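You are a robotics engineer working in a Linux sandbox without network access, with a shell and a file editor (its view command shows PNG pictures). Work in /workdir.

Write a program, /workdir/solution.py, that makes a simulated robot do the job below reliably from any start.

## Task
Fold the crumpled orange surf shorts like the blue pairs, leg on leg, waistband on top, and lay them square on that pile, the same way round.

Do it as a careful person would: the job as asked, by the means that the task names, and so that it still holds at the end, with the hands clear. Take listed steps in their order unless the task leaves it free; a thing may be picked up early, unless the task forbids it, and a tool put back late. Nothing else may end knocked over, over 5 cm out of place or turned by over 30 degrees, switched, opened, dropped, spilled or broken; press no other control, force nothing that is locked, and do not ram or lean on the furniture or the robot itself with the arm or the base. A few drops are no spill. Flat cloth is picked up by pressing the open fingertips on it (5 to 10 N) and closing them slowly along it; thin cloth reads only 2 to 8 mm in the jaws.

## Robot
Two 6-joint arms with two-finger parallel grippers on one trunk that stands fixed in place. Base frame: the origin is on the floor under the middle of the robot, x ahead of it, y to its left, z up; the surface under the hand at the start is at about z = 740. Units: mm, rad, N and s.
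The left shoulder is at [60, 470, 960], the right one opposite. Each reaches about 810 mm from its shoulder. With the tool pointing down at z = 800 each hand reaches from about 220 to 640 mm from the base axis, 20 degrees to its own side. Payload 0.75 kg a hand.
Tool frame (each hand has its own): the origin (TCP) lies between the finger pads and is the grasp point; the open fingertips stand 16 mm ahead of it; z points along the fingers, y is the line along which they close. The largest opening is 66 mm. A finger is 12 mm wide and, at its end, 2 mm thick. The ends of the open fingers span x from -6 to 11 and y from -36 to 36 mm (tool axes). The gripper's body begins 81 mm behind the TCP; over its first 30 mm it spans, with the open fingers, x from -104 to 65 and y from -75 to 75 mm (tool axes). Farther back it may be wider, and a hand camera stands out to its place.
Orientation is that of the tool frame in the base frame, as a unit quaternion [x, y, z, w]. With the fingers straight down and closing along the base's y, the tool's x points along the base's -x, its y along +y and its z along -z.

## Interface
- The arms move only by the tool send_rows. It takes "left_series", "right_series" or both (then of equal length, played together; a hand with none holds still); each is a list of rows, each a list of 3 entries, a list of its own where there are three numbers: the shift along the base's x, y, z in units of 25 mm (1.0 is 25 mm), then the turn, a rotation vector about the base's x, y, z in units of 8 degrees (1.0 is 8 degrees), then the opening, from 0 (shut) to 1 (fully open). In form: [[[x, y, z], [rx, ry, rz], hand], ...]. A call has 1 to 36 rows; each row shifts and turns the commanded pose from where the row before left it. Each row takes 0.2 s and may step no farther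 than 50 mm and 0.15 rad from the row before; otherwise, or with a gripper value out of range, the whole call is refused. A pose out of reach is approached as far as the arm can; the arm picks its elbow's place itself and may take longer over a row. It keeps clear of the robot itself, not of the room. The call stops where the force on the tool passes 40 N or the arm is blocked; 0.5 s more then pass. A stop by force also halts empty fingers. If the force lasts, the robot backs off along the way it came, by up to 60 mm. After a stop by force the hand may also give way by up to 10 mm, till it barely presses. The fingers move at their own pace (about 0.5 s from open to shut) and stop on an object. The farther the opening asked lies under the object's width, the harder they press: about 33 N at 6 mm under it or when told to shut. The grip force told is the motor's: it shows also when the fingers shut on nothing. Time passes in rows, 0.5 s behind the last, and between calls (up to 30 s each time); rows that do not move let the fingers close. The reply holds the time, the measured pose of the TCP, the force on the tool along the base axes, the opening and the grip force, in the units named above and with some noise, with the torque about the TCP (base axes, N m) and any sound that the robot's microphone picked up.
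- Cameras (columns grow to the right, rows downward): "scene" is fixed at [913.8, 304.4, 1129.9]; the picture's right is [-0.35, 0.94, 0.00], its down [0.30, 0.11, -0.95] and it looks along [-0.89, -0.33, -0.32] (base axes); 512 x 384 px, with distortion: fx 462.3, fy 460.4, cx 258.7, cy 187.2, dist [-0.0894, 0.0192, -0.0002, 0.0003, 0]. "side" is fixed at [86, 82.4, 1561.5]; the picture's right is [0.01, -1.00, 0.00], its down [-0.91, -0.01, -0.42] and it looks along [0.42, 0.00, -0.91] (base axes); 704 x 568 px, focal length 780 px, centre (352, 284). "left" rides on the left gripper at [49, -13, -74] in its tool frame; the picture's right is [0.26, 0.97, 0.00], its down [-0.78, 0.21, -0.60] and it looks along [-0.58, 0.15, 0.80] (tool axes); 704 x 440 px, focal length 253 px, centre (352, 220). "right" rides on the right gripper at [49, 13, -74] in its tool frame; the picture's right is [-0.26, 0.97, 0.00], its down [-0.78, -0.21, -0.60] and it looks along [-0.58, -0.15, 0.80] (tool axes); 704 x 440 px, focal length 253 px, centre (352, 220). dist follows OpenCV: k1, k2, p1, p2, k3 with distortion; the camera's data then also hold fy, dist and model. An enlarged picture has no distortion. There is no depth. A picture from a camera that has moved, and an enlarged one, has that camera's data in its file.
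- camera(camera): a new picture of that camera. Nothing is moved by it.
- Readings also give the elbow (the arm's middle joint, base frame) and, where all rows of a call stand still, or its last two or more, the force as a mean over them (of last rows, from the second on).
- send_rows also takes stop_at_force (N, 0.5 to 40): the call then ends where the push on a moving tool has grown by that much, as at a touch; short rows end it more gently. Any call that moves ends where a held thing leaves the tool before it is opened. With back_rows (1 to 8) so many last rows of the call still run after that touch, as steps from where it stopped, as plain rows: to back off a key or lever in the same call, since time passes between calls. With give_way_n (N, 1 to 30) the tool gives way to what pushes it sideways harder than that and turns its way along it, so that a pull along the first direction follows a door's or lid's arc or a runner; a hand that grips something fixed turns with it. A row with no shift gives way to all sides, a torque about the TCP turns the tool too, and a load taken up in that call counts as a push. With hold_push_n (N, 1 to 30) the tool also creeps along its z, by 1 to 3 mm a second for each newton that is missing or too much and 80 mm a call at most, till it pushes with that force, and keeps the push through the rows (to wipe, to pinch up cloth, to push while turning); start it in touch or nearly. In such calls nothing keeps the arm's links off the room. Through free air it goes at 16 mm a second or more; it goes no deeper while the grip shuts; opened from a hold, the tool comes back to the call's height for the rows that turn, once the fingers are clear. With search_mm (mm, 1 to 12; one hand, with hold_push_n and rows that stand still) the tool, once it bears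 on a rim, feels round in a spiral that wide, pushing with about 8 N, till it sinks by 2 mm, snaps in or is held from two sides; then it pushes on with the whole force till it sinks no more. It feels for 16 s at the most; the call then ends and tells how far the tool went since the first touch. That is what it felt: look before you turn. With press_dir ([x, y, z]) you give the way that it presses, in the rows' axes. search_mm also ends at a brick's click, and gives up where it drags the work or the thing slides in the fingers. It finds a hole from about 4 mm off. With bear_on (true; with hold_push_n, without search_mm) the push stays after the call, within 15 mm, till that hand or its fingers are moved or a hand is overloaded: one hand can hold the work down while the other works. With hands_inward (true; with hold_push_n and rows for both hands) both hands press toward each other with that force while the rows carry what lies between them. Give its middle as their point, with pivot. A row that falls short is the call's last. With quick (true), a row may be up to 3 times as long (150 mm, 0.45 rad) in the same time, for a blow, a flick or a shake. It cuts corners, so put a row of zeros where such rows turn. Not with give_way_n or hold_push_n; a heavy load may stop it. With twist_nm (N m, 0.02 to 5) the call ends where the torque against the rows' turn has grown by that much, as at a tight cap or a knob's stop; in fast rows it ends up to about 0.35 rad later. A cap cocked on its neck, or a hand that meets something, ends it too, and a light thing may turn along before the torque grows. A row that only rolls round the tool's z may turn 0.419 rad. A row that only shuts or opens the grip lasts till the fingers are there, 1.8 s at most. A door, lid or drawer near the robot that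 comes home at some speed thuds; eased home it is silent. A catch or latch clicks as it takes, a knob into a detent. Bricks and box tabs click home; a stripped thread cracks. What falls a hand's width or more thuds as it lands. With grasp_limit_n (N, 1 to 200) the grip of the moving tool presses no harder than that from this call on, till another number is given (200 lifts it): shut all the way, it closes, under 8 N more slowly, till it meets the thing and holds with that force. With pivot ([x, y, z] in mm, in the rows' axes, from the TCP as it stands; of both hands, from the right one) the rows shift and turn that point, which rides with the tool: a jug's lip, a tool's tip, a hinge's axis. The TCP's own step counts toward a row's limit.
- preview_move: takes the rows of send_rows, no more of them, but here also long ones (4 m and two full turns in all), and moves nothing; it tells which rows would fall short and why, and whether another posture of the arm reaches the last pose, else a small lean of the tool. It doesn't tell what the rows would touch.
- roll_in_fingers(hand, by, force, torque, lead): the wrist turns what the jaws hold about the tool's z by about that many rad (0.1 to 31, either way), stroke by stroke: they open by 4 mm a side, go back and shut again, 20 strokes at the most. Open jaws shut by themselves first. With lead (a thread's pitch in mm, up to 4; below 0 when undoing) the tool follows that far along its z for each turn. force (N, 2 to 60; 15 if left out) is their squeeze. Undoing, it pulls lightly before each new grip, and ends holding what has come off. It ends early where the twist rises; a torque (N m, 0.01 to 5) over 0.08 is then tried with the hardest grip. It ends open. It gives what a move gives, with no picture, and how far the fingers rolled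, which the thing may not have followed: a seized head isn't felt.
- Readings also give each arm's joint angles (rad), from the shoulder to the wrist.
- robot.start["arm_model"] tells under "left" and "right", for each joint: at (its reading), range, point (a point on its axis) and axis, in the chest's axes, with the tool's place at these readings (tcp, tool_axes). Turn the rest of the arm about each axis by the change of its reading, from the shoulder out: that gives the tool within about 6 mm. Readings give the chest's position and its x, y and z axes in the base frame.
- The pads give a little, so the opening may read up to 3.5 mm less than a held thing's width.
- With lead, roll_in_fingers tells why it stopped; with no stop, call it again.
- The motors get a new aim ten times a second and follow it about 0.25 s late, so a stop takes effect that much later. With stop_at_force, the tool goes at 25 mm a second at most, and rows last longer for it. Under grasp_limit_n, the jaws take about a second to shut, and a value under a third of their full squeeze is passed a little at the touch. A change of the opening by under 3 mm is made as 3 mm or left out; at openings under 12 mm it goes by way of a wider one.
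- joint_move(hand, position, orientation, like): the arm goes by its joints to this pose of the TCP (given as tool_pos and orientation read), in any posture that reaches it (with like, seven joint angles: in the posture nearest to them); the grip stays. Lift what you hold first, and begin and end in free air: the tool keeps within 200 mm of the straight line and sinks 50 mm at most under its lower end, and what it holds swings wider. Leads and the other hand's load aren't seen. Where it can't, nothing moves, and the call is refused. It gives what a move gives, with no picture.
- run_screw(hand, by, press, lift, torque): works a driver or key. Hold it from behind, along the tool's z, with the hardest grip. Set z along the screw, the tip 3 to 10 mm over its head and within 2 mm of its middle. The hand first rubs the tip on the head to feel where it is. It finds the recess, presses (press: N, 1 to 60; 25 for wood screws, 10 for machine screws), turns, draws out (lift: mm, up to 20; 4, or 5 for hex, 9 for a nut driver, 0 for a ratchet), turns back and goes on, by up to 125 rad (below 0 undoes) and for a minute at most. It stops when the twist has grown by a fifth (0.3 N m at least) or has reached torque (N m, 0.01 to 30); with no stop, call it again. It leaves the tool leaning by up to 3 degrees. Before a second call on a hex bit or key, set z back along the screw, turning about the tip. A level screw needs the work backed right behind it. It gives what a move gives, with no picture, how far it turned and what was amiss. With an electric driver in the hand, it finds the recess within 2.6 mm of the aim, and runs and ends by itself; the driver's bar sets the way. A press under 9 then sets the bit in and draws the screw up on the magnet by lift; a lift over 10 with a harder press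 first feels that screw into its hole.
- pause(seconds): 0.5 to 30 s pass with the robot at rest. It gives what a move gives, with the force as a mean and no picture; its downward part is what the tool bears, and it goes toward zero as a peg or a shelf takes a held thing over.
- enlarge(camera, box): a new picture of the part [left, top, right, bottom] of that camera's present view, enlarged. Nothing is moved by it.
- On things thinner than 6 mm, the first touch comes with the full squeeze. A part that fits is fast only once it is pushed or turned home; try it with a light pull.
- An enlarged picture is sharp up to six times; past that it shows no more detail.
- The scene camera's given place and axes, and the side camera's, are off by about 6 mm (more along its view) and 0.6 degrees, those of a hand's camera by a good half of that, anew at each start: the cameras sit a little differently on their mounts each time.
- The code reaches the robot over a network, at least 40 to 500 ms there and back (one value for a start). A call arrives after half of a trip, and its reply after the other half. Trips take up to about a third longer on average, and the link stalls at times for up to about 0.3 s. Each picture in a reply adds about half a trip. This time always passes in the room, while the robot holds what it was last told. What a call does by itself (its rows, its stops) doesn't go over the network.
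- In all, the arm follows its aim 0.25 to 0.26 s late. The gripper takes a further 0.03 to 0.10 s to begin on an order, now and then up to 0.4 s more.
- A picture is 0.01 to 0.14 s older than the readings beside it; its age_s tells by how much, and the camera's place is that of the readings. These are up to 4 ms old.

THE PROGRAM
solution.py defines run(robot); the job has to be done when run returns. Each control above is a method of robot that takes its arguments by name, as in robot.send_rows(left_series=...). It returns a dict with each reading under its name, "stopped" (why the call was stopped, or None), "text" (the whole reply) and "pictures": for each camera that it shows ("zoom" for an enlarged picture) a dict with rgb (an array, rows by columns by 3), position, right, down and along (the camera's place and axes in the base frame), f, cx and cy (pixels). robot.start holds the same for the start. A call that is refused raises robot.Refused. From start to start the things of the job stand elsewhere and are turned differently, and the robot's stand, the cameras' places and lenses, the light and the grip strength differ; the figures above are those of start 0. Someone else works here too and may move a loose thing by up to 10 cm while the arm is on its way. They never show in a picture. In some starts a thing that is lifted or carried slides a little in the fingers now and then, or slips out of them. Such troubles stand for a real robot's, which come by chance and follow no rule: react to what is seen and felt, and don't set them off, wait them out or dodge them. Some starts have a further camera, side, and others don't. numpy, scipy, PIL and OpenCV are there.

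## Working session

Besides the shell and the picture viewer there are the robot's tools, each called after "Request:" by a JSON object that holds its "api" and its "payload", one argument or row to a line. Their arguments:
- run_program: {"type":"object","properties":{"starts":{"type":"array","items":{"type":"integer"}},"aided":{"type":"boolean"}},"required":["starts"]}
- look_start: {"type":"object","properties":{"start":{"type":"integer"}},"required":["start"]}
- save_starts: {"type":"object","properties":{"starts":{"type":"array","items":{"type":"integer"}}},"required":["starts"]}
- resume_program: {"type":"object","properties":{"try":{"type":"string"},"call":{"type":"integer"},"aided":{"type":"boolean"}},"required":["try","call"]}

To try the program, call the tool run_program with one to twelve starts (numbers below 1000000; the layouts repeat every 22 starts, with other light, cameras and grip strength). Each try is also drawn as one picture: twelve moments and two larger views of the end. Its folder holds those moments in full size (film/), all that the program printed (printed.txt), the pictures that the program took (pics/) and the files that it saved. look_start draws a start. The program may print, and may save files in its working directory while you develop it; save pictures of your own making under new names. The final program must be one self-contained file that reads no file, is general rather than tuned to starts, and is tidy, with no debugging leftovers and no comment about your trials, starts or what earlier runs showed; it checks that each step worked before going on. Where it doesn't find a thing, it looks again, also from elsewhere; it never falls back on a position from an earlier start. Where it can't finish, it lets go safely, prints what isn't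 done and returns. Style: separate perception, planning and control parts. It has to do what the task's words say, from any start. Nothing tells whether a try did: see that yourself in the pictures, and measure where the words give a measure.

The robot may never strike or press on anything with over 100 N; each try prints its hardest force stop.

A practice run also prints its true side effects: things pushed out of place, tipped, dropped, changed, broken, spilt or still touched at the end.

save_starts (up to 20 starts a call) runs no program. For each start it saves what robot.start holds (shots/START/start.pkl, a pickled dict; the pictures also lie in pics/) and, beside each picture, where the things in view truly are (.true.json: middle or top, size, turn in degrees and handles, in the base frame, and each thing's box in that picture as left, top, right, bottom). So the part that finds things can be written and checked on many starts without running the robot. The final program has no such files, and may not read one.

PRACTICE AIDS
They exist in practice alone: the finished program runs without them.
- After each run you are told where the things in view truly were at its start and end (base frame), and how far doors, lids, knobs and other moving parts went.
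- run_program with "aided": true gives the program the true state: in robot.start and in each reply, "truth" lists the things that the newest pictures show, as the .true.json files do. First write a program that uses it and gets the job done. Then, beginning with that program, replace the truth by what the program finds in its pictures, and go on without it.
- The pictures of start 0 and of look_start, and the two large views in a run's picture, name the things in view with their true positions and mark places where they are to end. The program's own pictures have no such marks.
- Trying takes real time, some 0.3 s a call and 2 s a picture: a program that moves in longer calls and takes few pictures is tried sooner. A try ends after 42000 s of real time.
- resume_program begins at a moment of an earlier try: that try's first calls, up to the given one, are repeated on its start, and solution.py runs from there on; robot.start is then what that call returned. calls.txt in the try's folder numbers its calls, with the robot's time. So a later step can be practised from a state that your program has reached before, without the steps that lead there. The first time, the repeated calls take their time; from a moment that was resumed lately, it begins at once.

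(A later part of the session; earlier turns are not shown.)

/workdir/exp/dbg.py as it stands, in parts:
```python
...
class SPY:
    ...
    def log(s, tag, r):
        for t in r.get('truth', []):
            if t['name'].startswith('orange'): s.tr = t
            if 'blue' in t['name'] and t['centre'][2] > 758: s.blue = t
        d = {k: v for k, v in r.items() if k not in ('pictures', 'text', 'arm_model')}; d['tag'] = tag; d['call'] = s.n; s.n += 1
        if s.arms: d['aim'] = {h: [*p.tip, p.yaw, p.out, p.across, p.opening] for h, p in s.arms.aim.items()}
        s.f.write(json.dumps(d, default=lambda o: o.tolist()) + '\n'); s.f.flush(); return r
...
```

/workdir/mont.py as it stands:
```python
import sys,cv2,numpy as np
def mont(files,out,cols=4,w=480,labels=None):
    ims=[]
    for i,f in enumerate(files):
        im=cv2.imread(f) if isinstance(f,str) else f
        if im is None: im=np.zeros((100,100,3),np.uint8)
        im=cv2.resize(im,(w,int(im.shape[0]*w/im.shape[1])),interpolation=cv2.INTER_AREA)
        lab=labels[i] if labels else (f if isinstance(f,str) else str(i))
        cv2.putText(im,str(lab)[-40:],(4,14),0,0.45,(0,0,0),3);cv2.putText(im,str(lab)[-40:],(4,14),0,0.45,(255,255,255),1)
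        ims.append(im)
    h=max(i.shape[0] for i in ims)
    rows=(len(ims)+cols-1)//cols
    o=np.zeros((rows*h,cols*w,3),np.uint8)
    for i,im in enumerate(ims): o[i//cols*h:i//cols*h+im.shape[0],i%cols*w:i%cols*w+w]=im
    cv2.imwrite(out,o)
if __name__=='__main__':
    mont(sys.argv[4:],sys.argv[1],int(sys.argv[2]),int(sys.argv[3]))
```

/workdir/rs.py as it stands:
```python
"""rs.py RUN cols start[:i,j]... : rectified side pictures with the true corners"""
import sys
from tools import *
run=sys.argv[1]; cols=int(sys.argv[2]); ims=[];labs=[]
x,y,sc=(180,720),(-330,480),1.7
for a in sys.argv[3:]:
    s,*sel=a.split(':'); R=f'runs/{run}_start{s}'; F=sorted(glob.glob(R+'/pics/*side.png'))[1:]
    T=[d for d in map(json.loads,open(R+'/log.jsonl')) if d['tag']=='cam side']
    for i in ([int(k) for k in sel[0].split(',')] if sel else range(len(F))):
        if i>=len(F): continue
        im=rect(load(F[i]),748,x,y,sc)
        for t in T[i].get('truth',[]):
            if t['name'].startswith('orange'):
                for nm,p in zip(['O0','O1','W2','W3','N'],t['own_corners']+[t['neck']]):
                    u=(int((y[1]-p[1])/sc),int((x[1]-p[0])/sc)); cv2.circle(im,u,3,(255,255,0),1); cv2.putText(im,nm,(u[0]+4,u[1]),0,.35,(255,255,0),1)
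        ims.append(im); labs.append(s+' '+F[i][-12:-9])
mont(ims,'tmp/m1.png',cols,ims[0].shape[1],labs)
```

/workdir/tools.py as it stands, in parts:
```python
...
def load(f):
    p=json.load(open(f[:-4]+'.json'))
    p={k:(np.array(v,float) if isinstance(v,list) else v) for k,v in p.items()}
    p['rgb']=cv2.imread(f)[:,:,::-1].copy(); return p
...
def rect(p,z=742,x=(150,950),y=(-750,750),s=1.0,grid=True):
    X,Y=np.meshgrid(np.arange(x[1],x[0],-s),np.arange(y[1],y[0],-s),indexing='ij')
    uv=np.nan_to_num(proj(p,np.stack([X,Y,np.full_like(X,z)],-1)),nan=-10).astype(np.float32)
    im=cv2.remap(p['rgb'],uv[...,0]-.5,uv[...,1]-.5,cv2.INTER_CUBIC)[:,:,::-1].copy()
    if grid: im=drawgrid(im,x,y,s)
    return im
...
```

Request:
{"api": "run_program", "payload": {
  "starts": [0,3,5,6,7,8,10,11,12,15,17,18],
  "aided": true
}}

```text
start 0: the program ran to its end; ended at 118 s after 98 calls; force stops 0; side effects: none; picture: runs/018_start0/film.png
truly, at the start (base frame, mm): orange surf shorts middle [443.0, 123.0, 767.0], its own corners (two of the hem, then the upper outer ends) [[492.0, 92.0, 741.0], [467.0, 214.0, 741.0], [479.0, 158.0, 753.0], [531.0, 136.0, 741.0]], the middle of its top edge [446.0, 265.0, 773.0], 24% lying open; folded blue shorts middle [436.0, -410.0, 764.0], turned -89.0 degrees; folded blue shorts middle [428.0, -413.0, 748.0], turned -91.0 degrees
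truly, at the end (base frame, mm): orange surf shorts middle [404.0, -368.0, 786.0], its own corners (two of the hem, then the upper outer ends) [[367.0, -460.0, 783.0], [477.0, -468.0, 773.0], [556.0, -420.0, 777.0], [562.0, -436.0, 787.0]], the middle of its top edge [553.0, -260.0, 795.0], 28% lying open
variant 0; pile err -1 1 , -2 -0 cam 6; heap turn err 0 wide 3 4 , 4 3 close 1 3 , 3 -13 lean 5 -6; touch 761.5 753.8 746.6 738.9 738.4; nose -4 7 , -0 -1; lag 8 -3 7 dt 6; | d 14 (-1 1 1) 3.8 shut 44.8 [3.8, 4.6]; held 52.2 [3.5, 4.2]; dO 35 dW 12; top err 9 CH 297 562 14; CH 291.0 583.0; shut 66.2 [8.2, 3.4]; hang 72.4 [3.4, 3.2]; dist 210/240; down 76.2 [3.4, 3.2]; c 38 -4 h 38 236; 
seen -39 262 -33 283 | O0 68 207, O1 179 217, W2 244 114, W3 237 131, N 187 -39 top 826 t 81.7; no O; 
  W 234 99 grip 3.7 3.5 seen -26 287 -5 285 | O0 69 207, O1 179 217, W2 257 170, W3 262 186, N 249 12 top 820 t 105.2; 
  N 258 37 grip 7.4 7.5 seen -25 290 -6 285 | O0 69 207, O1 179 217, W2 259 171, W3 265 187, N 259 11 top 819 t 117.7;

start 3: the program crashed; ended at 61 s after 69 calls; force stops 0; side effects: surf shorts is still touched; picture: runs/018_start3/film.png
truly, at the start (base frame, mm): orange surf shorts middle [474.0, 66.0, 767.0], its own corners (two of the hem, then the upper outer ends) [[513.0, 24.0, 741.0], [522.0, 148.0, 741.0], [519.0, 90.0, 753.0], [562.0, 54.0, 741.0]], the middle of its top edge [516.0, 203.0, 773.0], 24% lying open; folded blue shorts middle [436.0, -360.0, 764.0], turned -89.0 degrees; folded blue shorts middle [428.0, -363.0, 748.0], turned -91.0 degrees
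truly, at the end (base frame, mm): orange surf shorts middle [425.0, 28.0, 748.0], its own corners (two of the hem, then the upper outer ends) [[545.0, -189.0, 778.0], [555.0, -187.0, 757.0], [484.0, 266.0, 749.0], [471.0, 247.0, 781.0]], the middle of its top edge [306.0, 260.0, 770.0], 47% lying open; folded blue shorts middle [428.0, -363.0, 748.0], turned -91.0 degrees; folded blue shorts middle [436.0, -360.0, 764.0], turned -89.0 degrees
variant 1; pile err -4 18 , 3 11 cam 2; heap turn err 1 wide 2 4 , 5 3 close 0 4 , -9 -1 lean 6 -13; touch 756.8 749.9 743.0 735.7 735.6; nose 1 3 , 0 -2; lag 3 -3 11 dt 9; | d 14 (-0 1 -0) 3.9 shut 39.2 [3.9, 6.7]; held 46.4 [3.6, 1.7]; dO 23 dW 23; top err 11 CH 310 569 30; CH 300.0 593.0; Traceback (most recent call last):
  File "<frozen runpy>", line 203, in _run_module_as_main
  File "<frozen runpy>", line 88, in _run_code
  File "solution.py", line 733, in run
    job.lay(job.take_across(rim)); job.packet(); job.correct()
            ~~~~~~~~~~~~~~~^^^^^
  File "solution.py", line 691, in take_across
    a.pinch(G); SAY('shut'); return NOTE['H'][0] - NOTE['C'][0]
    ~~~~~~~^^^
  File "solution.py", line 576, in pinch
    self.aim[g.pose.hand].tip - self.tip(g.pose.hand), -8, 8) * [1, 1, 0])) for g in grasps]
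                                                                                     ^^^^^^
TypeError: 'NoneType' object is not iterable

start 5: the program ran to its end; ended at 113 s after 87 calls; force stops 0; side effects: none; picture: runs/018_start5/film.png
truly, at the start (base frame, mm): orange surf shorts middle [480.0, 6.0, 767.0], its own corners (two of the hem, then the upper outer ends) [[526.0, -30.0, 741.0], [514.0, 94.0, 741.0], [520.0, 37.0, 753.0], [570.0, 9.0, 741.0]], the middle of its top edge [499.0, 147.0, 773.0], 24% lying open; folded blue shorts middle [436.0, -410.0, 764.0], turned -89.0 degrees; folded blue shorts middle [428.0, -413.0, 748.0], turned -91.0 degrees
truly, at the end (base frame, mm): orange surf shorts middle [416.0, -310.0, 773.0], its own corners (two of the hem, then the upper outer ends) [[390.0, -468.0, 773.0], [468.0, 0.0, 751.0], [570.0, -175.0, 760.0], [571.0, -477.0, 788.0]], the middle of its top edge [542.0, -331.0, 801.0], 48% lying open
variant 2; pile err -4 12 , 1 5 cam 2; heap turn err 0 wide -0 5 , 1 8 close -3 5 , -4 2 lean 0 -0; touch 755.8 749.1 742.0 741.0; nose 6 2 , 1 -0; lag 1 -5 1 dt 10; | d 20 (-2 -0 1) 4.9 shut 47.1 [4.9, 7.2]; held 54.3 [4.3, 4.1]; dO 35 dW 32; top err 4 CH 265 537 11; CH 264.0 546.0; shut 66.6 [6.7, 3.8]; hang 72.6 [4.1, 3.5]; dist 216/254; down 76.4 [4.1, 3.8]; c 38 8 h 38 262; 
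seen -26 258 -238 297 | O0 92 216, O1 204 -252, W2 251 -123, W3 246 164, N 223 18 top 820 t 81.9; 
  O 145 227 grip 3.2 3.2 seen -10 292 -237 312 | O0 92 216, O1 179 -251, W2 247 -125, W3 274 235, N 251 57 top 809 t 95.0; 
  M 245 4 grip 4.6 1.4 seen -10 292 -238 311 | O0 92 216, O1 178 -251, W2 277 -74, W3 273 228, N 246 81 top 811 t 112.5;

start 6: the program ran to its end; ended at 154 s after 111 calls; force stops 0; side effects: none; picture: runs/018_start6/film.png
truly, at the start (base frame, mm): orange surf shorts middle [447.0, 39.0, 767.0], its own corners (two of the hem, then the upper outer ends) [[496.0, 9.0, 741.0], [471.0, 130.0, 741.0], [483.0, 74.0, 753.0], [535.0, 52.0, 741.0]], the middle of its top edge [450.0, 181.0, 773.0], 24% lying open
truly, at the end (base frame, mm): orange surf shorts middle [439.0, -319.0, 775.0], its own corners (two of the hem, then the upper outer ends) [[442.0, -462.0, 774.0], [432.0, -116.0, 747.0], [618.0, -189.0, 750.0], [522.0, -520.0, 808.0]], the middle of its top edge [549.0, -360.0, 794.0], 47% lying open
variant 3; pile err -12 10 , 1 10 cam 5; heap turn err 2 wide 2 14 , 10 15 close -4 13 , -3 -4 lean 0 -0; touch 761.0 753.3 746.2 740.3 740.3; nose -10 -10 , 3 -2; lag 0 -4 -5 dt 11; | d 20 (-4 1 -3) 4.5 shut 56.4 [4.5, 4.5]; held 63.9 [3.8, 3.8]; dO 35 dW 8; top err 14 CH 277 542 19; CH 269.0 567.0; shut 79.8 [2.1, 3.1]; hang 85.8 [2.1, 3.1]; dist 229/258; down 89.8 [2.1, 3.1]; c 38 10 h 38 268; 
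seen -3 288 -148 275 | O0 142 206, O1 140 -136, W2 274 -150, W3 240 183, N 237 25 top 820 t 95.6; 
  O 196 231 grip 2.8 2.8 seen -10 288 -144 295 | O0 144 211, O1 140 -136, W2 313 -70, W3 223 268, N 242 101 top 822 t 110.0; 
  W 277 119 grip 0.0 0.0 seen -12 294 -143 295 | O0 144 211, O1 140 -136, W2 325 -59, W3 223 270, N 253 110 top 821 t 127.2; !94 t=131.2 right hand out of reach, row 11 (row 11: joint 6 at its end (1 is at the shoulder); short by 16.0 mm; !95 t=132.2 right hand out of reach, row 1 (row 1: joint 6 at its end (1 is at the shoulder); short by 62.0 mm a; !97 t=133.8 right hand out of reach, row 1 (row 1: joint 6 at its end (1 is at the shoulder); short by 36.0 mm a; !98 t=134.8 right hand out of reach, row 1 (row 1: joint 6 at its end (1 is at the shoulder); short by 30.0 mm a; !100 t=136.3 right hand out of reach, row 1 (row 1: joint 6 at its end (1 is at the shoulder); short by 35.0 mm a; !101 t=137.3 right hand out of reach, row 1 (row 1: joint 6 at its end (1 is at the shoulder); short by 34.0 mm a; !102 t=138.8 right hand out of reach, row 1 (row 1: joint 6 at its end (1 is at the shoulder); short by 33.0 mm a; !103 t=140.3 right hand out of reach, row 1 (row 1: joint 6 at its end (1 is at the shoulder); short by 31.0 mm a; !104 t=141.9 right hand out of reach, row 1 (row 1: joint 6 at its end (1 is at the shoulder); short by 26.0 mm a; !105 t=143.4 right hand out of reach, row 1 (row 1: joint 6 at its end (1 is at the shoulder); short by 24.0 mm a; !106 t=144.9 right hand out of reach, row 1 (row 1: joint 6 at its end (1 is at the shoulder); short by 34.0 mm a; !107 t=145.9 right hand out of reach, row 1 (row 1: joint 6 at its end (1 is at the shoulder); short by 34.0 mm a; 
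  N 276 151 grip 3.8 3.8 seen -9 301 -146 294 | O0 144 211, O1 140 -136, W2 325 -59, W3 223 270, N 253 110 top 821 t 153.8;

start 7: the program ran to its end; ended at 126 s after 96 calls; force stops 0; side effects: none; picture: runs/018_start7/film.png
truly, at the start (base frame, mm): orange surf shorts middle [488.0, 18.0, 767.0], its own corners (two of the hem, then the upper outer ends) [[536.0, -14.0, 741.0], [515.0, 108.0, 741.0], [525.0, 51.0, 753.0], [576.0, 28.0, 741.0]], the middle of its top edge [496.0, 160.0, 773.0], 24% lying open; folded blue shorts middle [436.0, -410.0, 764.0], turned -89.0 degrees; folded blue shorts middle [428.0, -413.0, 748.0], turned -91.0 degrees
truly, at the end (base frame, mm): orange surf shorts middle [416.0, -401.0, 787.0], its own corners (two of the hem, then the upper outer ends) [[421.0, -475.0, 773.0], [505.0, -539.0, 780.0], [521.0, -474.0, 774.0], [577.0, -436.0, 791.0]], the middle of its top edge [573.0, -297.0, 779.0], 28% lying open
variant 4; pile err 9 2 , 7 -6 cam 4; heap turn err -1 wide -7 -0 , -6 7 close -4 0 , 2 1 lean 0 -0; touch 756.5 749.8 749.8; nose 22 9 , -2 -2; lag 1 -4 4 dt 9; | d 14 (-3 1 4) 3.9 shut 49.2 [3.9, 6.8]; held 56.5 [3.4, 6.0]; dO 20 dW 16; top err 20 CH 266 532 15; CH 275.0 528.0; shut 69.3 [9.2, 4.6]; hang 75.2 [3.5, 4.4]; dist 214/225; down 79.2 [3.6, 4.5]; c 38 -8 h 38 217; 
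seen -39 256 -33 274 | O0 121 221, O1 214 168, W2 199 124, W3 242 138, N 211 -17 top 821 t 84.7; 
  O 194 181 grip 2.6 2.5 seen -20 292 4 305 | O0 123 223, O1 203 290, W2 201 244, W3 231 280, N 266 124 top 824 t 98.5; 
  W 243 244 grip 5.5 2.8 seen -14 303 4 299 | O0 123 223, O1 203 292, W2 204 244, W3 264 234, N 276 102 top 823 t 111.9; 
  N 284 122 grip 4.7 2.6 seen -15 289 3 295 | O0 123 223, O1 206 289, W2 223 224, W3 280 187, N 278 48 top 826 t 125.4;

start 8: the program ran to its end; ended at 83 s after 71 calls; force stops 0; side effects: none; picture: runs/018_start8/film.png
truly, at the start (base frame, mm): orange surf shorts middle [451.0, 93.0, 767.0], its own corners (two of the hem, then the upper outer ends) [[491.0, 52.0, 741.0], [497.0, 176.0, 741.0], [495.0, 118.0, 753.0], [539.0, 84.0, 741.0]], the middle of its top edge [489.0, 231.0, 773.0], 24% lying open; folded blue shorts middle [436.0, -410.0, 764.0], turned -89.0 degrees; folded blue shorts middle [428.0, -413.0, 748.0], turned -91.0 degrees
truly, at the end (base frame, mm): orange surf shorts middle [440.0, -267.0, 772.0], its own corners (two of the hem, then the upper outer ends) [[357.0, -413.0, 776.0], [488.0, -124.0, 742.0], [596.0, -204.0, 758.0], [573.0, -361.0, 810.0]], the middle of its top edge [530.0, -193.0, 798.0], 41% lying open
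variant 5; pile err 6 14 , 11 4 cam 2; heap turn err -2 wide -3 -10 , -11 -4 close 0 -9 , -4 8 lean 12 0; touch 754.2 750.9 750.9; nose 27 19 , 1 -5; lag 8 -4 13 dt 5; | d 14 (3 1 3) 2.4 shut 35.4 [2.4, 5.8]; held 42.7 [2.4, 5.4]; dO 28 dW 21; top err 8 CH 271 528 -14; CH 278.0 541.0; shut 53.6 [5.4, 5.4]; hang 59.4 [2.4, 3.1]; dist 208/212; down 63.0 [2.4, 3.1]; c 38 6 h 38 218; 
seen 4 319 -149 254 | O0 60 160, O1 196 -127, W2 304 -46, W3 277 111, N 236 -56 top 810 t 68.2; no O; 
  M 302 -37 grip 0.0 0.0 seen 5 318 -149 255 | O0 60 160, O1 196 -127, W2 303 -45, W3 277 112, N 237 -57 top 810 t 82.9;

start 10: the program ran to its end; ended at 114 s after 79 calls; force stops 0; side effects: none; picture: runs/018_start10/film.png
truly, at the start (base frame, mm): orange surf shorts middle [464.0, 24.0, 767.0], its own corners (two of the hem, then the upper outer ends) [[505.0, -16.0, 741.0], [507.0, 108.0, 741.0], [507.0, 51.0, 753.0], [553.0, 18.0, 741.0]], the middle of its top edge [498.0, 163.0, 773.0], 24% lying open
truly, at the end (base frame, mm): orange surf shorts middle [407.0, -408.0, 788.0], its own corners (two of the hem, then the upper outer ends) [[373.0, -472.0, 773.0], [501.0, -532.0, 784.0], [531.0, -476.0, 777.0], [584.0, -433.0, 785.0]], the middle of its top edge [536.0, -286.0, 785.0], 28% lying open
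variant 6; pile err 6 -0 , 4 -6 cam 2; heap turn err -1 wide -5 2 , -4 8 close -4 2 , 4 -4 lean 0 -0; touch 758.0 749.8 746.1 746.1; nose 14 4 , 0 0; lag 7 -4 14 dt 7; | d 20 (2 1 6) 4.8 shut 47.2 [4.8, 6.8]; held 54.7 [4.4, 6.4]; dO 20 dW 24; top err 20 CH 284 545 9; CH 286.0 541.0; shut 68.8 [7.6, 7.6]; hang 74.9 [4.2, 6.4]; dist 196/227; down 79.1 [4.0, 7.2]; c 38 -8 h 38 219; 
seen -47 240 -32 281 | O0 74 215, O1 188 166, W2 198 131, W3 233 128, N 187 -24 top 827 t 84.7; 
  O 176 187 grip 6.0 2.8 seen -29 274 33 302 | O0 75 219, O1 202 281, W2 229 226, W3 251 222, N 233 61 top 834 t 99.3; 
  M 243 137 grip 4.0 4.0 seen -20 299 23 302 | O0 75 219, O1 202 282, W2 233 226, W3 287 184, N 241 36 top 829 t 113.4;

start 11: the program ran to its end; ended at 108 s after 91 calls; force stops 0; side effects: none; picture: runs/018_start11/film.png
truly, at the start (base frame, mm): orange surf shorts middle [469.0, 63.0, 767.0], its own corners (two of the hem, then the upper outer ends) [[505.0, 19.0, 741.0], [520.0, 143.0, 741.0], [514.0, 85.0, 753.0], [556.0, 48.0, 741.0]], the middle of its top edge [516.0, 198.0, 773.0], 24% lying open; folded blue shorts middle [436.0, -410.0, 764.0], turned -89.0 degrees; folded blue shorts middle [428.0, -413.0, 748.0], turned -91.0 degrees
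truly, at the end (base frame, mm): orange surf shorts middle [417.0, -407.0, 785.0], its own corners (two of the hem, then the upper outer ends) [[394.0, -486.0, 777.0], [490.0, -519.0, 783.0], [569.0, -438.0, 775.0], [585.0, -423.0, 809.0]], the middle of its top edge [549.0, -261.0, 779.0], 29% lying open
variant 7; pile err 0 7 , 2 3 cam 2; heap turn err 1 wide 5 -3 , 4 -8 close 6 -4 , -1 -6 lean 5 -11; touch 755.0 748.2 741.4 739.1; nose 7 11 , -0 -1; lag 6 -5 15 dt 6; | d 20 (1 0 2) 4.6 shut 38.6 [4.6, 3.4]; held 45.9 [4.2, 3.0]; dO 20 dW 55; top err -5 CH 282 556 6; CH 279.0 557.0; shut 57.1 [3.8, 5.7]; hang 63.0 [3.4, 4.6]; dist 203/226; down 66.7 [3.4, 4.6]; c 38 2 h 38 228; 
seen -39 274 -40 282 | O0 83 222, O1 158 196, W2 239 117, W3 248 102, N 188 -43 top 823 t 71.8; 
  O 155 223 grip 4.6 3.4 seen -8 306 11 329 | O0 96 234, O1 191 268, W2 264 188, W3 276 184, N 221 19 top 830 t 84.1; 
  W 274 161 grip 3.8 3.8 seen -11 313 14 328 | O0 96 234, O1 191 268, W2 265 184, W3 278 182, N 235 22 top 830 t 96.1; 
  N 249 47 grip 9.1 8.4 seen -16 323 5 329 | O0 96 234, O1 191 268, W2 271 189, W3 288 174, N 255 11 top 822 t 107.9;

start 12: the program ran to its end; ended at 123 s after 88 calls; force stops 0; side effects: none; picture: runs/018_start12/film.png
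truly, at the start (base frame, mm): orange surf shorts middle [491.0, 3.0, 767.0], its own corners (two of the hem, then the upper outer ends) [[534.0, -34.0, 741.0], [529.0, 90.0, 741.0], [532.0, 32.0, 753.0], [580.0, 2.0, 741.0]], the middle of its top edge [517.0, 144.0, 773.0], 24% lying open; folded blue shorts middle [436.0, -410.0, 764.0], turned -89.0 degrees; folded blue shorts middle [428.0, -413.0, 748.0], turned -91.0 degrees
truly, at the end (base frame, mm): orange surf shorts middle [407.0, -392.0, 787.0], its own corners (two of the hem, then the upper outer ends) [[414.0, -446.0, 774.0], [469.0, -504.0, 773.0], [511.0, -482.0, 777.0], [558.0, -443.0, 797.0]], the middle of its top edge [556.0, -291.0, 775.0], 28% lying open
variant 8; pile err 13 10 , 14 -6 cam 2; heap turn err -1 wide 1 -12 , -4 -12 close 1 -10 , 1 5 lean 0 -0; touch 755.0 747.8 742.9 742.6; nose 18 18 , -1 -2; lag 8 -4 19 dt 6; | d 14 (2 1 6) 2.8 shut 45.5 [2.8, 6.0]; held 52.7 [2.8, 5.3]; dO 20 dW 22; top err -1 CH 271 542 3; CH 270.0 544.0; shut 66.0 [8.3, 3.5]; hang 72.0 [3.5, 3.0]; dist 214/234; down 76.0 [3.5, 3.0]; c 37 -2 h 37 232; 
seen -31 262 -28 279 | O0 107 194, O1 164 175, W2 209 155, W3 243 137, N 203 -27 top 827 t 81.5; 
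  O 177 218 grip 6.4 2.1 seen -13 276 7 303 | O0 116 194, O1 170 253, W2 211 232, W3 240 225, N 246 54 top 825 t 95.3; 
  W 249 200 grip 7.6 2.1 seen -12 278 6 298 | O0 116 194, O1 170 253, W2 210 232, W3 255 202, N 248 42 top 825 t 108.8; 
  N 253 65 grip 5.1 2.8 seen -12 284 7 297 | O0 116 194, O1 170 253, W2 213 232, W3 260 194, N 261 42 top 818 t 122.1;

start 15: the program ran to its end; ended at 88 s after 79 calls; force stops 0; side effects: none; picture: runs/018_start15/film.png
truly, at the start (base frame, mm): orange surf shorts middle [465.0, 72.0, 767.0], its own corners (two of the hem, then the upper outer ends) [[511.0, 37.0, 741.0], [497.0, 160.0, 741.0], [504.0, 103.0, 753.0], [554.0, 77.0, 741.0]], the middle of its top edge [481.0, 213.0, 773.0], 24% lying open; folded blue shorts middle [436.0, -410.0, 764.0], turned -89.0 degrees; folded blue shorts middle [428.0, -413.0, 748.0], turned -91.0 degrees
truly, at the end (base frame, mm): orange surf shorts middle [429.0, -289.0, 776.0], its own corners (two of the hem, then the upper outer ends) [[368.0, -443.0, 773.0], [494.0, -90.0, 742.0], [560.0, -318.0, 793.0], [558.0, -380.0, 809.0]], the middle of its top edge [522.0, -245.0, 815.0], 41% lying open
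variant 9; pile err 6 4 , 7 -2 cam 2; heap turn err -1 wide -6 1 , -4 11 close -4 3 , 3 2 lean 1 -2; touch 756.7 749.6 749.1; nose 18 3 , -0 -1; lag 8 -3 12 dt 5; | d 14 (2 1 4) 2.8 shut 35.4 [2.8, 6.8]; held 42.4 [2.8, 4.8]; dO 32 dW 6; top err 16 CH 287 535 -3; CH 294.0 542.0; shut 52.8 [3.2, 6.0]; hang 58.7 [3.2, 3.6]; dist 192/196; down 62.3 [3.2, 3.6]; c 38 -4 h 38 192; 
seen -19 294 -161 263 | O0 70 190, O1 203 -160, W2 269 -4, W3 263 127, N 211 -38 top 820 t 67.5; no O; 
  M 278 -16 grip 3.2 2.2 seen -21 291 -159 263 | O0 70 189, O1 203 -161, W2 265 68, W3 262 130, N 228 -6 top 820 t 88.2;

start 17: the program ran to its end; ended at 137 s after 97 calls; force stops 1, the hardest at 43 N; side effects: none; picture: runs/018_start17/film.png
truly, at the start (base frame, mm): orange surf shorts middle [437.0, 127.0, 767.0], its own corners (two of the hem, then the upper outer ends) [[483.0, 91.0, 741.0], [472.0, 215.0, 741.0], [477.0, 157.0, 753.0], [526.0, 129.0, 741.0]], the middle of its top edge [457.0, 268.0, 773.0], 24% lying open; folded blue shorts middle [436.0, -310.0, 764.0], turned -89.0 degrees; folded blue shorts middle [428.0, -313.0, 748.0], turned -91.0 degrees
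truly, at the end (base frame, mm): orange surf shorts middle [453.0, -210.0, 775.0], its own corners (two of the hem, then the upper outer ends) [[476.0, -453.0, 775.0], [467.0, -62.0, 741.0], [611.0, -118.0, 742.0], [516.0, -377.0, 790.0]], the middle of its top edge [562.0, -240.0, 808.0], 41% lying open
variant 10; pile err 5 1 , 1 -4 cam 2; heap turn err 2 wide 7 3 , 10 -6 close 5 2 , 4 -6 lean 12 -18; touch 761.2 752.4 744.1 737.2 731.5 731.1; nose -9 12 , -1 -3; lag 1 -4 -2 dt 14; | d 20 (-1 1 -1) 7.8 shut 61.3 [7.4, 8.4]; held 68.7 [5.0, 4.3]; dO 33 dW 20; top err -1 CH 303 577 58; CH 290.0 584.0; !69 t=85.1 right hand out of reach, row 4 (row 4: joint 2 at its end (1 is at the shoulder); short by 8.0 mm an; !70 t=86.7 right hand out of reach, row 1 (row 1: joint 2 at its end (1 is at the shoulder); short by 20.0 mm a; !71 t=88.3 right hand out of reach, row 1 (row 1: joint 2 at its end (1 is at the shoulder); short by 20.0 mm a; !72 t=90.1 right hand out of reach, row 1 (row 1: joint 2 at its end (1 is at the shoulder); short by 19.0 mm a; !73 t=91.4 right hand out of reach, row 1 (row 1: joint 2 at its end (1 is at the shoulder); short by 20.0 mm a stopped in row 2 (left h the force on the tool passed its limit at 43 N (the readings are from after; shut 91.4 [4.0, 3.7]; hang 97.8 [3.4, 3.1]; dist 223/254; down 102.1 [3.4, 3.7]; c 38 14 h 38 268; 
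seen -5 288 -159 290 | O0 139 289, O1 174 -89, W2 291 -49, W3 207 210, N 254 63 top 825 t 107.5; 
  O 151 289 grip 2.5 2.5 seen -2 288 -159 306 | O0 176 302, O1 174 -89, W2 291 -49, W3 218 211, N 254 64 top 824 t 121.8; 
  M 256 68 grip 3.1 3.1 seen 1 293 -158 307 | O0 176 302, O1 174 -89, W2 317 -30, W3 218 227, N 266 91 top 819 t 136.4;

start 18: the program crashed; ended at 85 s after 73 calls; force stops 0; side effects: surf shorts is still touched; picture: runs/018_start18/film.png
truly, at the start (base frame, mm): orange surf shorts middle [476.0, 23.0, 767.0], its own corners (two of the hem, then the upper outer ends) [[518.0, -17.0, 741.0], [519.0, 108.0, 741.0], [519.0, 50.0, 753.0], [565.0, 17.0, 741.0]], the middle of its top edge [509.0, 162.0, 773.0], 24% lying open; folded blue shorts middle [436.0, -410.0, 764.0], turned -89.0 degrees; folded blue shorts middle [428.0, -413.0, 748.0], turned -91.0 degrees
truly, at the end (base frame, mm): orange surf shorts middle [391.0, 26.0, 748.0], its own corners (two of the hem, then the upper outer ends) [[489.0, -191.0, 746.0], [478.0, -220.0, 746.0], [479.0, 228.0, 748.0], [478.0, 249.0, 769.0]], the middle of its top edge [316.0, 270.0, 760.0], 49% lying open; folded blue shorts middle [428.0, -413.0, 748.0], turned -91.0 degrees
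variant 11; pile err -11 12 , 3 11 cam 5; heap turn err 1 wide -2 12 , 7 15 close -5 12 , -3 -2 lean 0 -0; touch 760.1 752.5 743.7 734.8 734.5; nose -12 -2 , 1 -6; lag -1 -5 -1 dt 14; | d 20 (-4 0 -1) 4.7 shut 61.3 [4.7, 6.2]; held 68.6 [4.3, 3.9]; dO 31 dW 21; top err 3 CH 275 552 33; Traceback (most recent call last):
  File "<frozen runpy>", line 203, in _run_module_as_main
  File "<frozen runpy>", line 88, in _run_code
  File "solution.py", line 733, in run
    job.lay(job.take_across(rim)); job.packet(); job.correct()
            ~~~~~~~~~~~~~~~^^^^^
  File "solution.py", line 690, in take_across
    G = a.close_in([centre_grasp(C), hip_grasp(H)]); print('CH', NOTE['C'][0].round(), NOTE['H'][0].round(), end='; ')
                                                                                       ~~~~~~~~~^^^
TypeError: 'NoneType' object is not subscriptable
```

```bash
cd /workdir && python rs.py 018 4 0 3 5 6 7 8 10 11 12 15 17 18 && cat > pk.py <<'E'
"""pk.py RUN cols starts: the views from over the pile after the lay, rectified"""
import sys
from tools import *
ims=[];labs=[]
for s in sys.argv[3:]:
    s,*sel=s.split(':'); R=f'runs/{sys.argv[1]}_start{s}'
    F=[f for f in sorted(glob.glob(R+'/pics/*right.png')) if json.load(open(f[:-4]+'.json'))['position'][2]>1150 and int(f[-13:-10])>25]
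    for f in ([F[int(i)] for i in sel[0].split(',')] if sel else F):
        ims.append(rect(load(f),785,(210,650),(-640,-130),1.3)); labs.append(s+' '+f[-13:-10])
mont(ims,'tmp/a2.png',int(sys.argv[2]),ims[0].shape[1],labs)
E
python pk.py 018 4 0:0,1,2,2 7 11 12
```

```text
(no output)
```

View /workdir/tmp/m1.png

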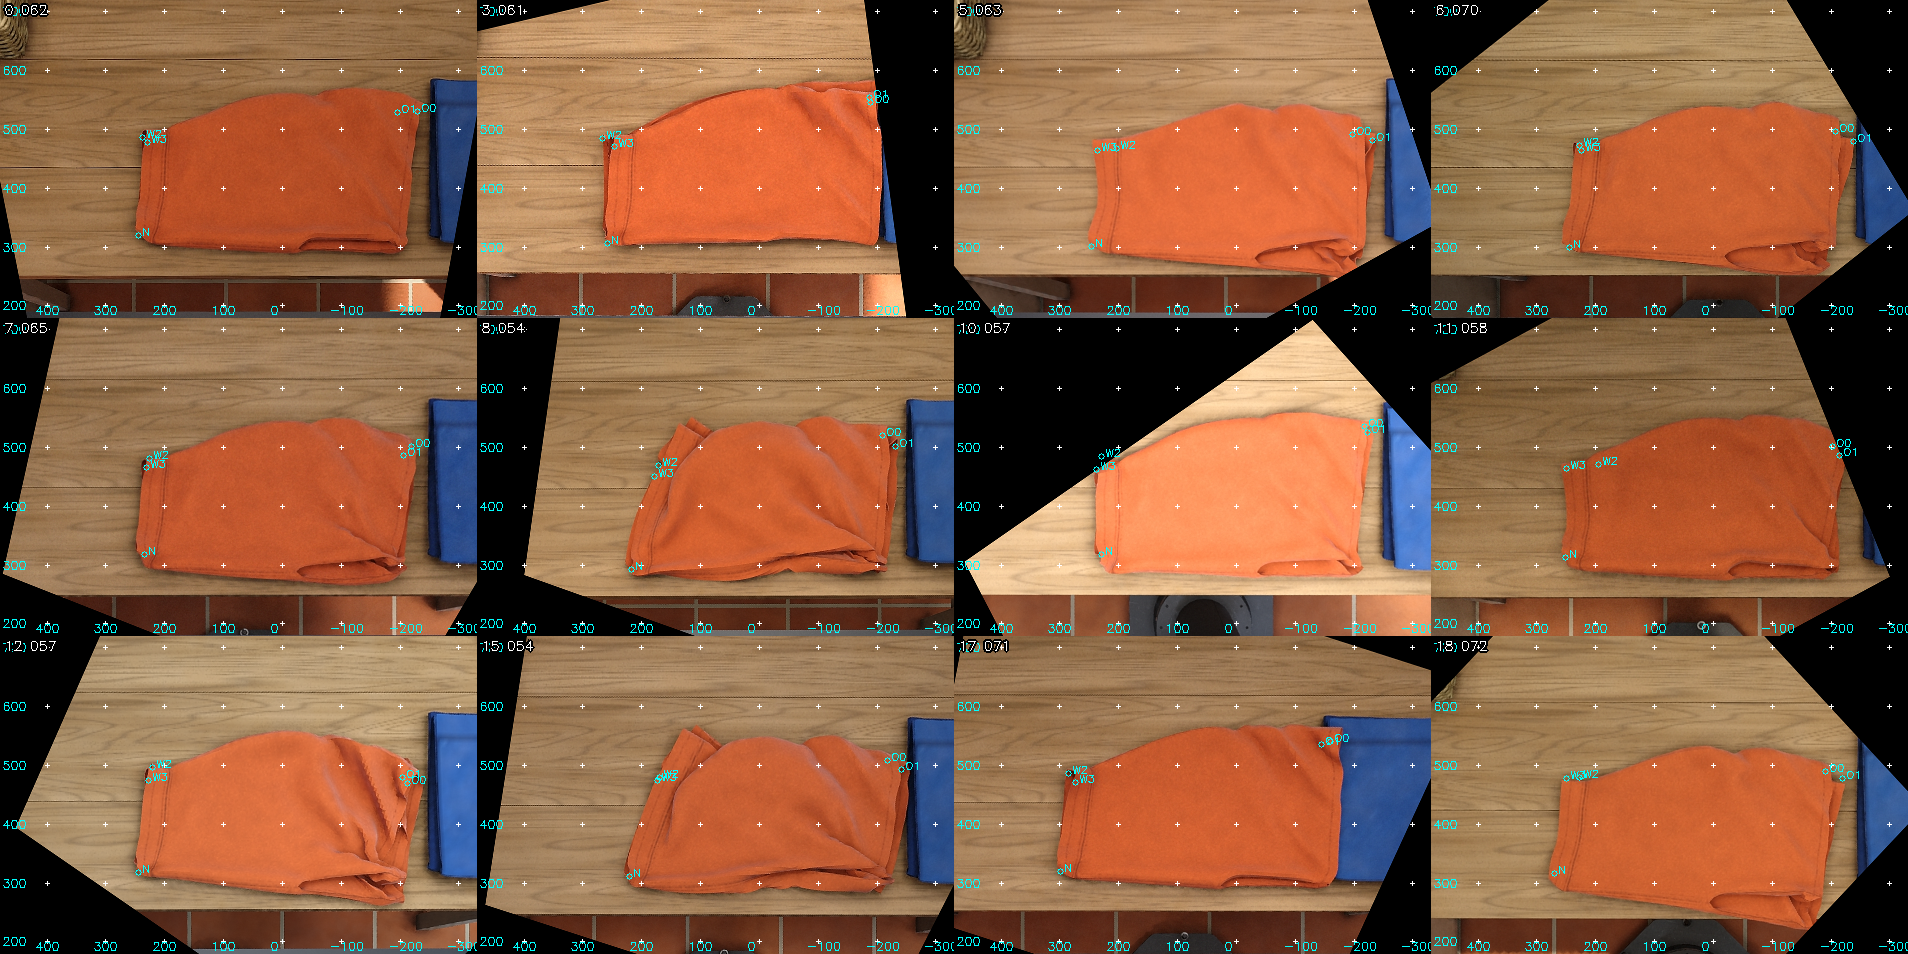

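View /workdir/tmp/a2.png

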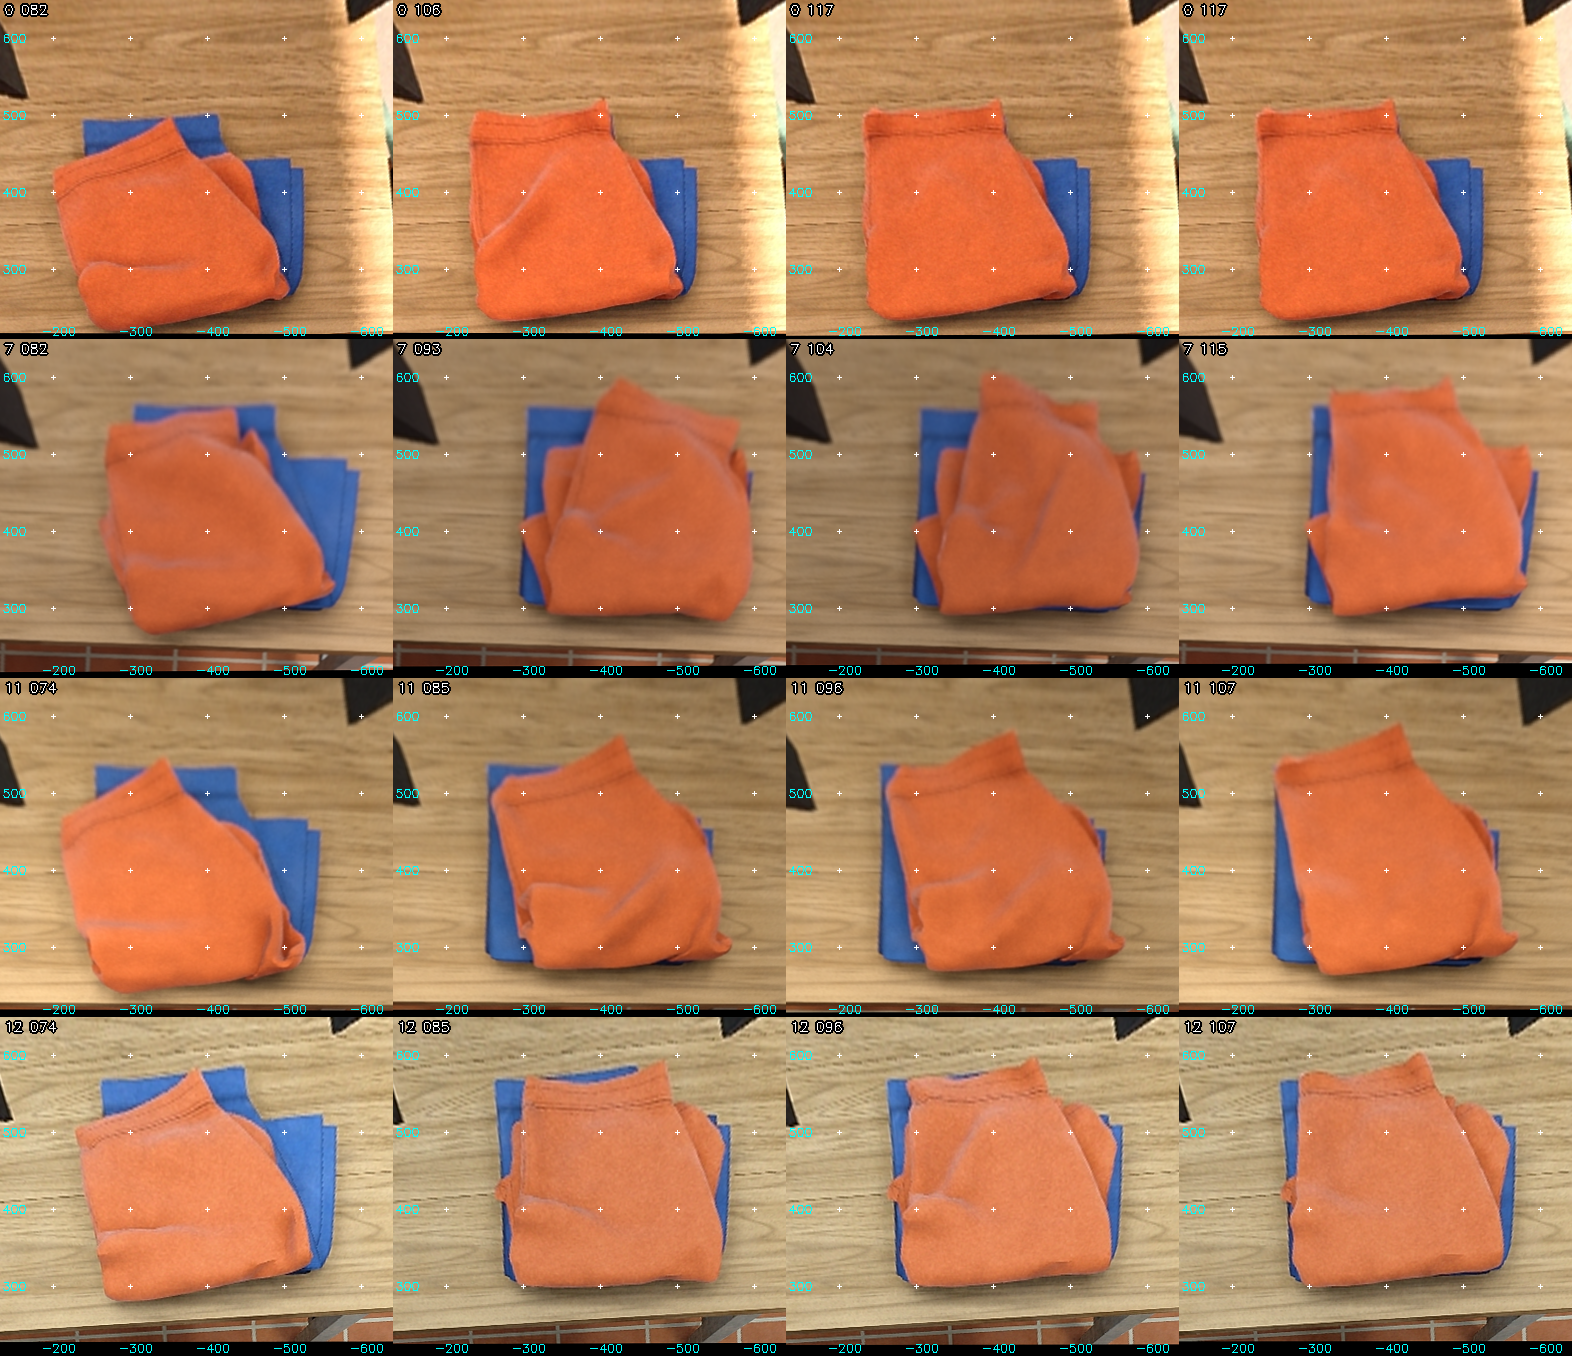

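```bash
cd /workdir && python - <<'E'
import json,numpy as np
from tools import *
I=lambda v:' '.join('%.0f'%x for x in v)
ims=[];labs=[]
for s in (0,7,10,11,12,5,6,17):
    R=f'runs/018_start{s}'
    for l in open(R+'/log.jsonl'):
        d=json.loads(l)
        if 'aim' in d: aim=d['aim']
        if d['tag']=='cam scene':
            t=[x for x in d.get('truth',[]) if x['name'].startswith('orange')]
            print(s,'L',I(aim['left'][:3]),'R',I(aim['right'][:3]),'||',', '.join(n+' '+I(p) for n,p in zip(['O0','O1','W2','W3','N'],t[0]['own_corners']+[t[0]['neck']])) if t else None)
    ims.append(sorted(glob.glob(R+'/pics/*scene.png'))[-1]); labs.append(s)
mont(ims,'tmp/a2.png',4,480,labs)
for s in (3,7,15,16,12):
    T=[t for l in open(f'runs/011_start{s}/log.jsonl') for t in json.loads(l).get('truth',[]) if t['name'].startswith('orange')]
    print('011',s,', '.join(n+' '+I(p) for n,p in zip(['O0','O1','W2','W3','N'],T[-1]['own_corners']+[T[-1]['neck']])),T[-1]['top_z'])
E
```

```text
0 L 598 -115 1035 R 568 -353 1035 || O0 495 -385 870, O1 567 -388 838, W2 595 -268 782, W3 650 -270 820, N 642 -102 826
7 L 608 -105 1035 R 574 -328 1035 || O0 514 -381 855, O1 578 -345 801, W2 588 -279 812, W3 635 -270 815, N 635 -113 830
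10 L 606 -107 1035 R 573 -332 1035 || O0 499 -374 878, O1 562 -343 807, W2 578 -273 803, W3 630 -264 807, N 626 -110 825
11 L 599 -113 1035 R 568 -336 1035 || O0 522 -389 890, O1 546 -374 841, W2 595 -280 793, W3 632 -261 798, N 617 -107 811
12 L 611 -103 1035 R 569 -333 1035 || O0 502 -368 863, O1 542 -365 805, W2 570 -299 807, W3 632 -292 816, N 637 -124 805
5 L 595 -116 1035 R 558 -367 1035 || O0 486 -390 874, O1 560 -15 754, W2 609 -152 744, W3 637 -277 811, N 670 -112 836
6 L 587 -123 1035 R 556 -379 1035 || O0 526 -387 825, O1 446 -114 751, W2 572 -55 755, W3 664 -294 837, N 686 -154 846
17 L 604 -108 1035 R 569 -359 1035 || O0 557 -382 829, O1 502 -61 748, W2 635 -144 741, W3 629 -279 822, N 706 -142 837
011 3 O0 344 -429 774, O1 421 -440 774, W2 538 -319 776, W3 538 -337 800, N 490 -166 759 808.0
011 7 O0 362 -453 774, O1 440 -468 777, W2 542 -375 774, W3 549 -382 808, N 509 -220 755 816.0
011 15 O0 340 -463 776, O1 420 -436 773, W2 526 -372 776, W3 556 -398 785, N 508 -223 769 814.0
011 16 O0 360 -501 780, O1 493 -199 741, W2 598 -165 782, W3 569 -364 813, N 542 -195 781 825.0
011 12 O0 435 -446 781, O1 398 -195 741, W2 537 -123 759, W3 538 -301 811, N 491 -140 781 811.0
```

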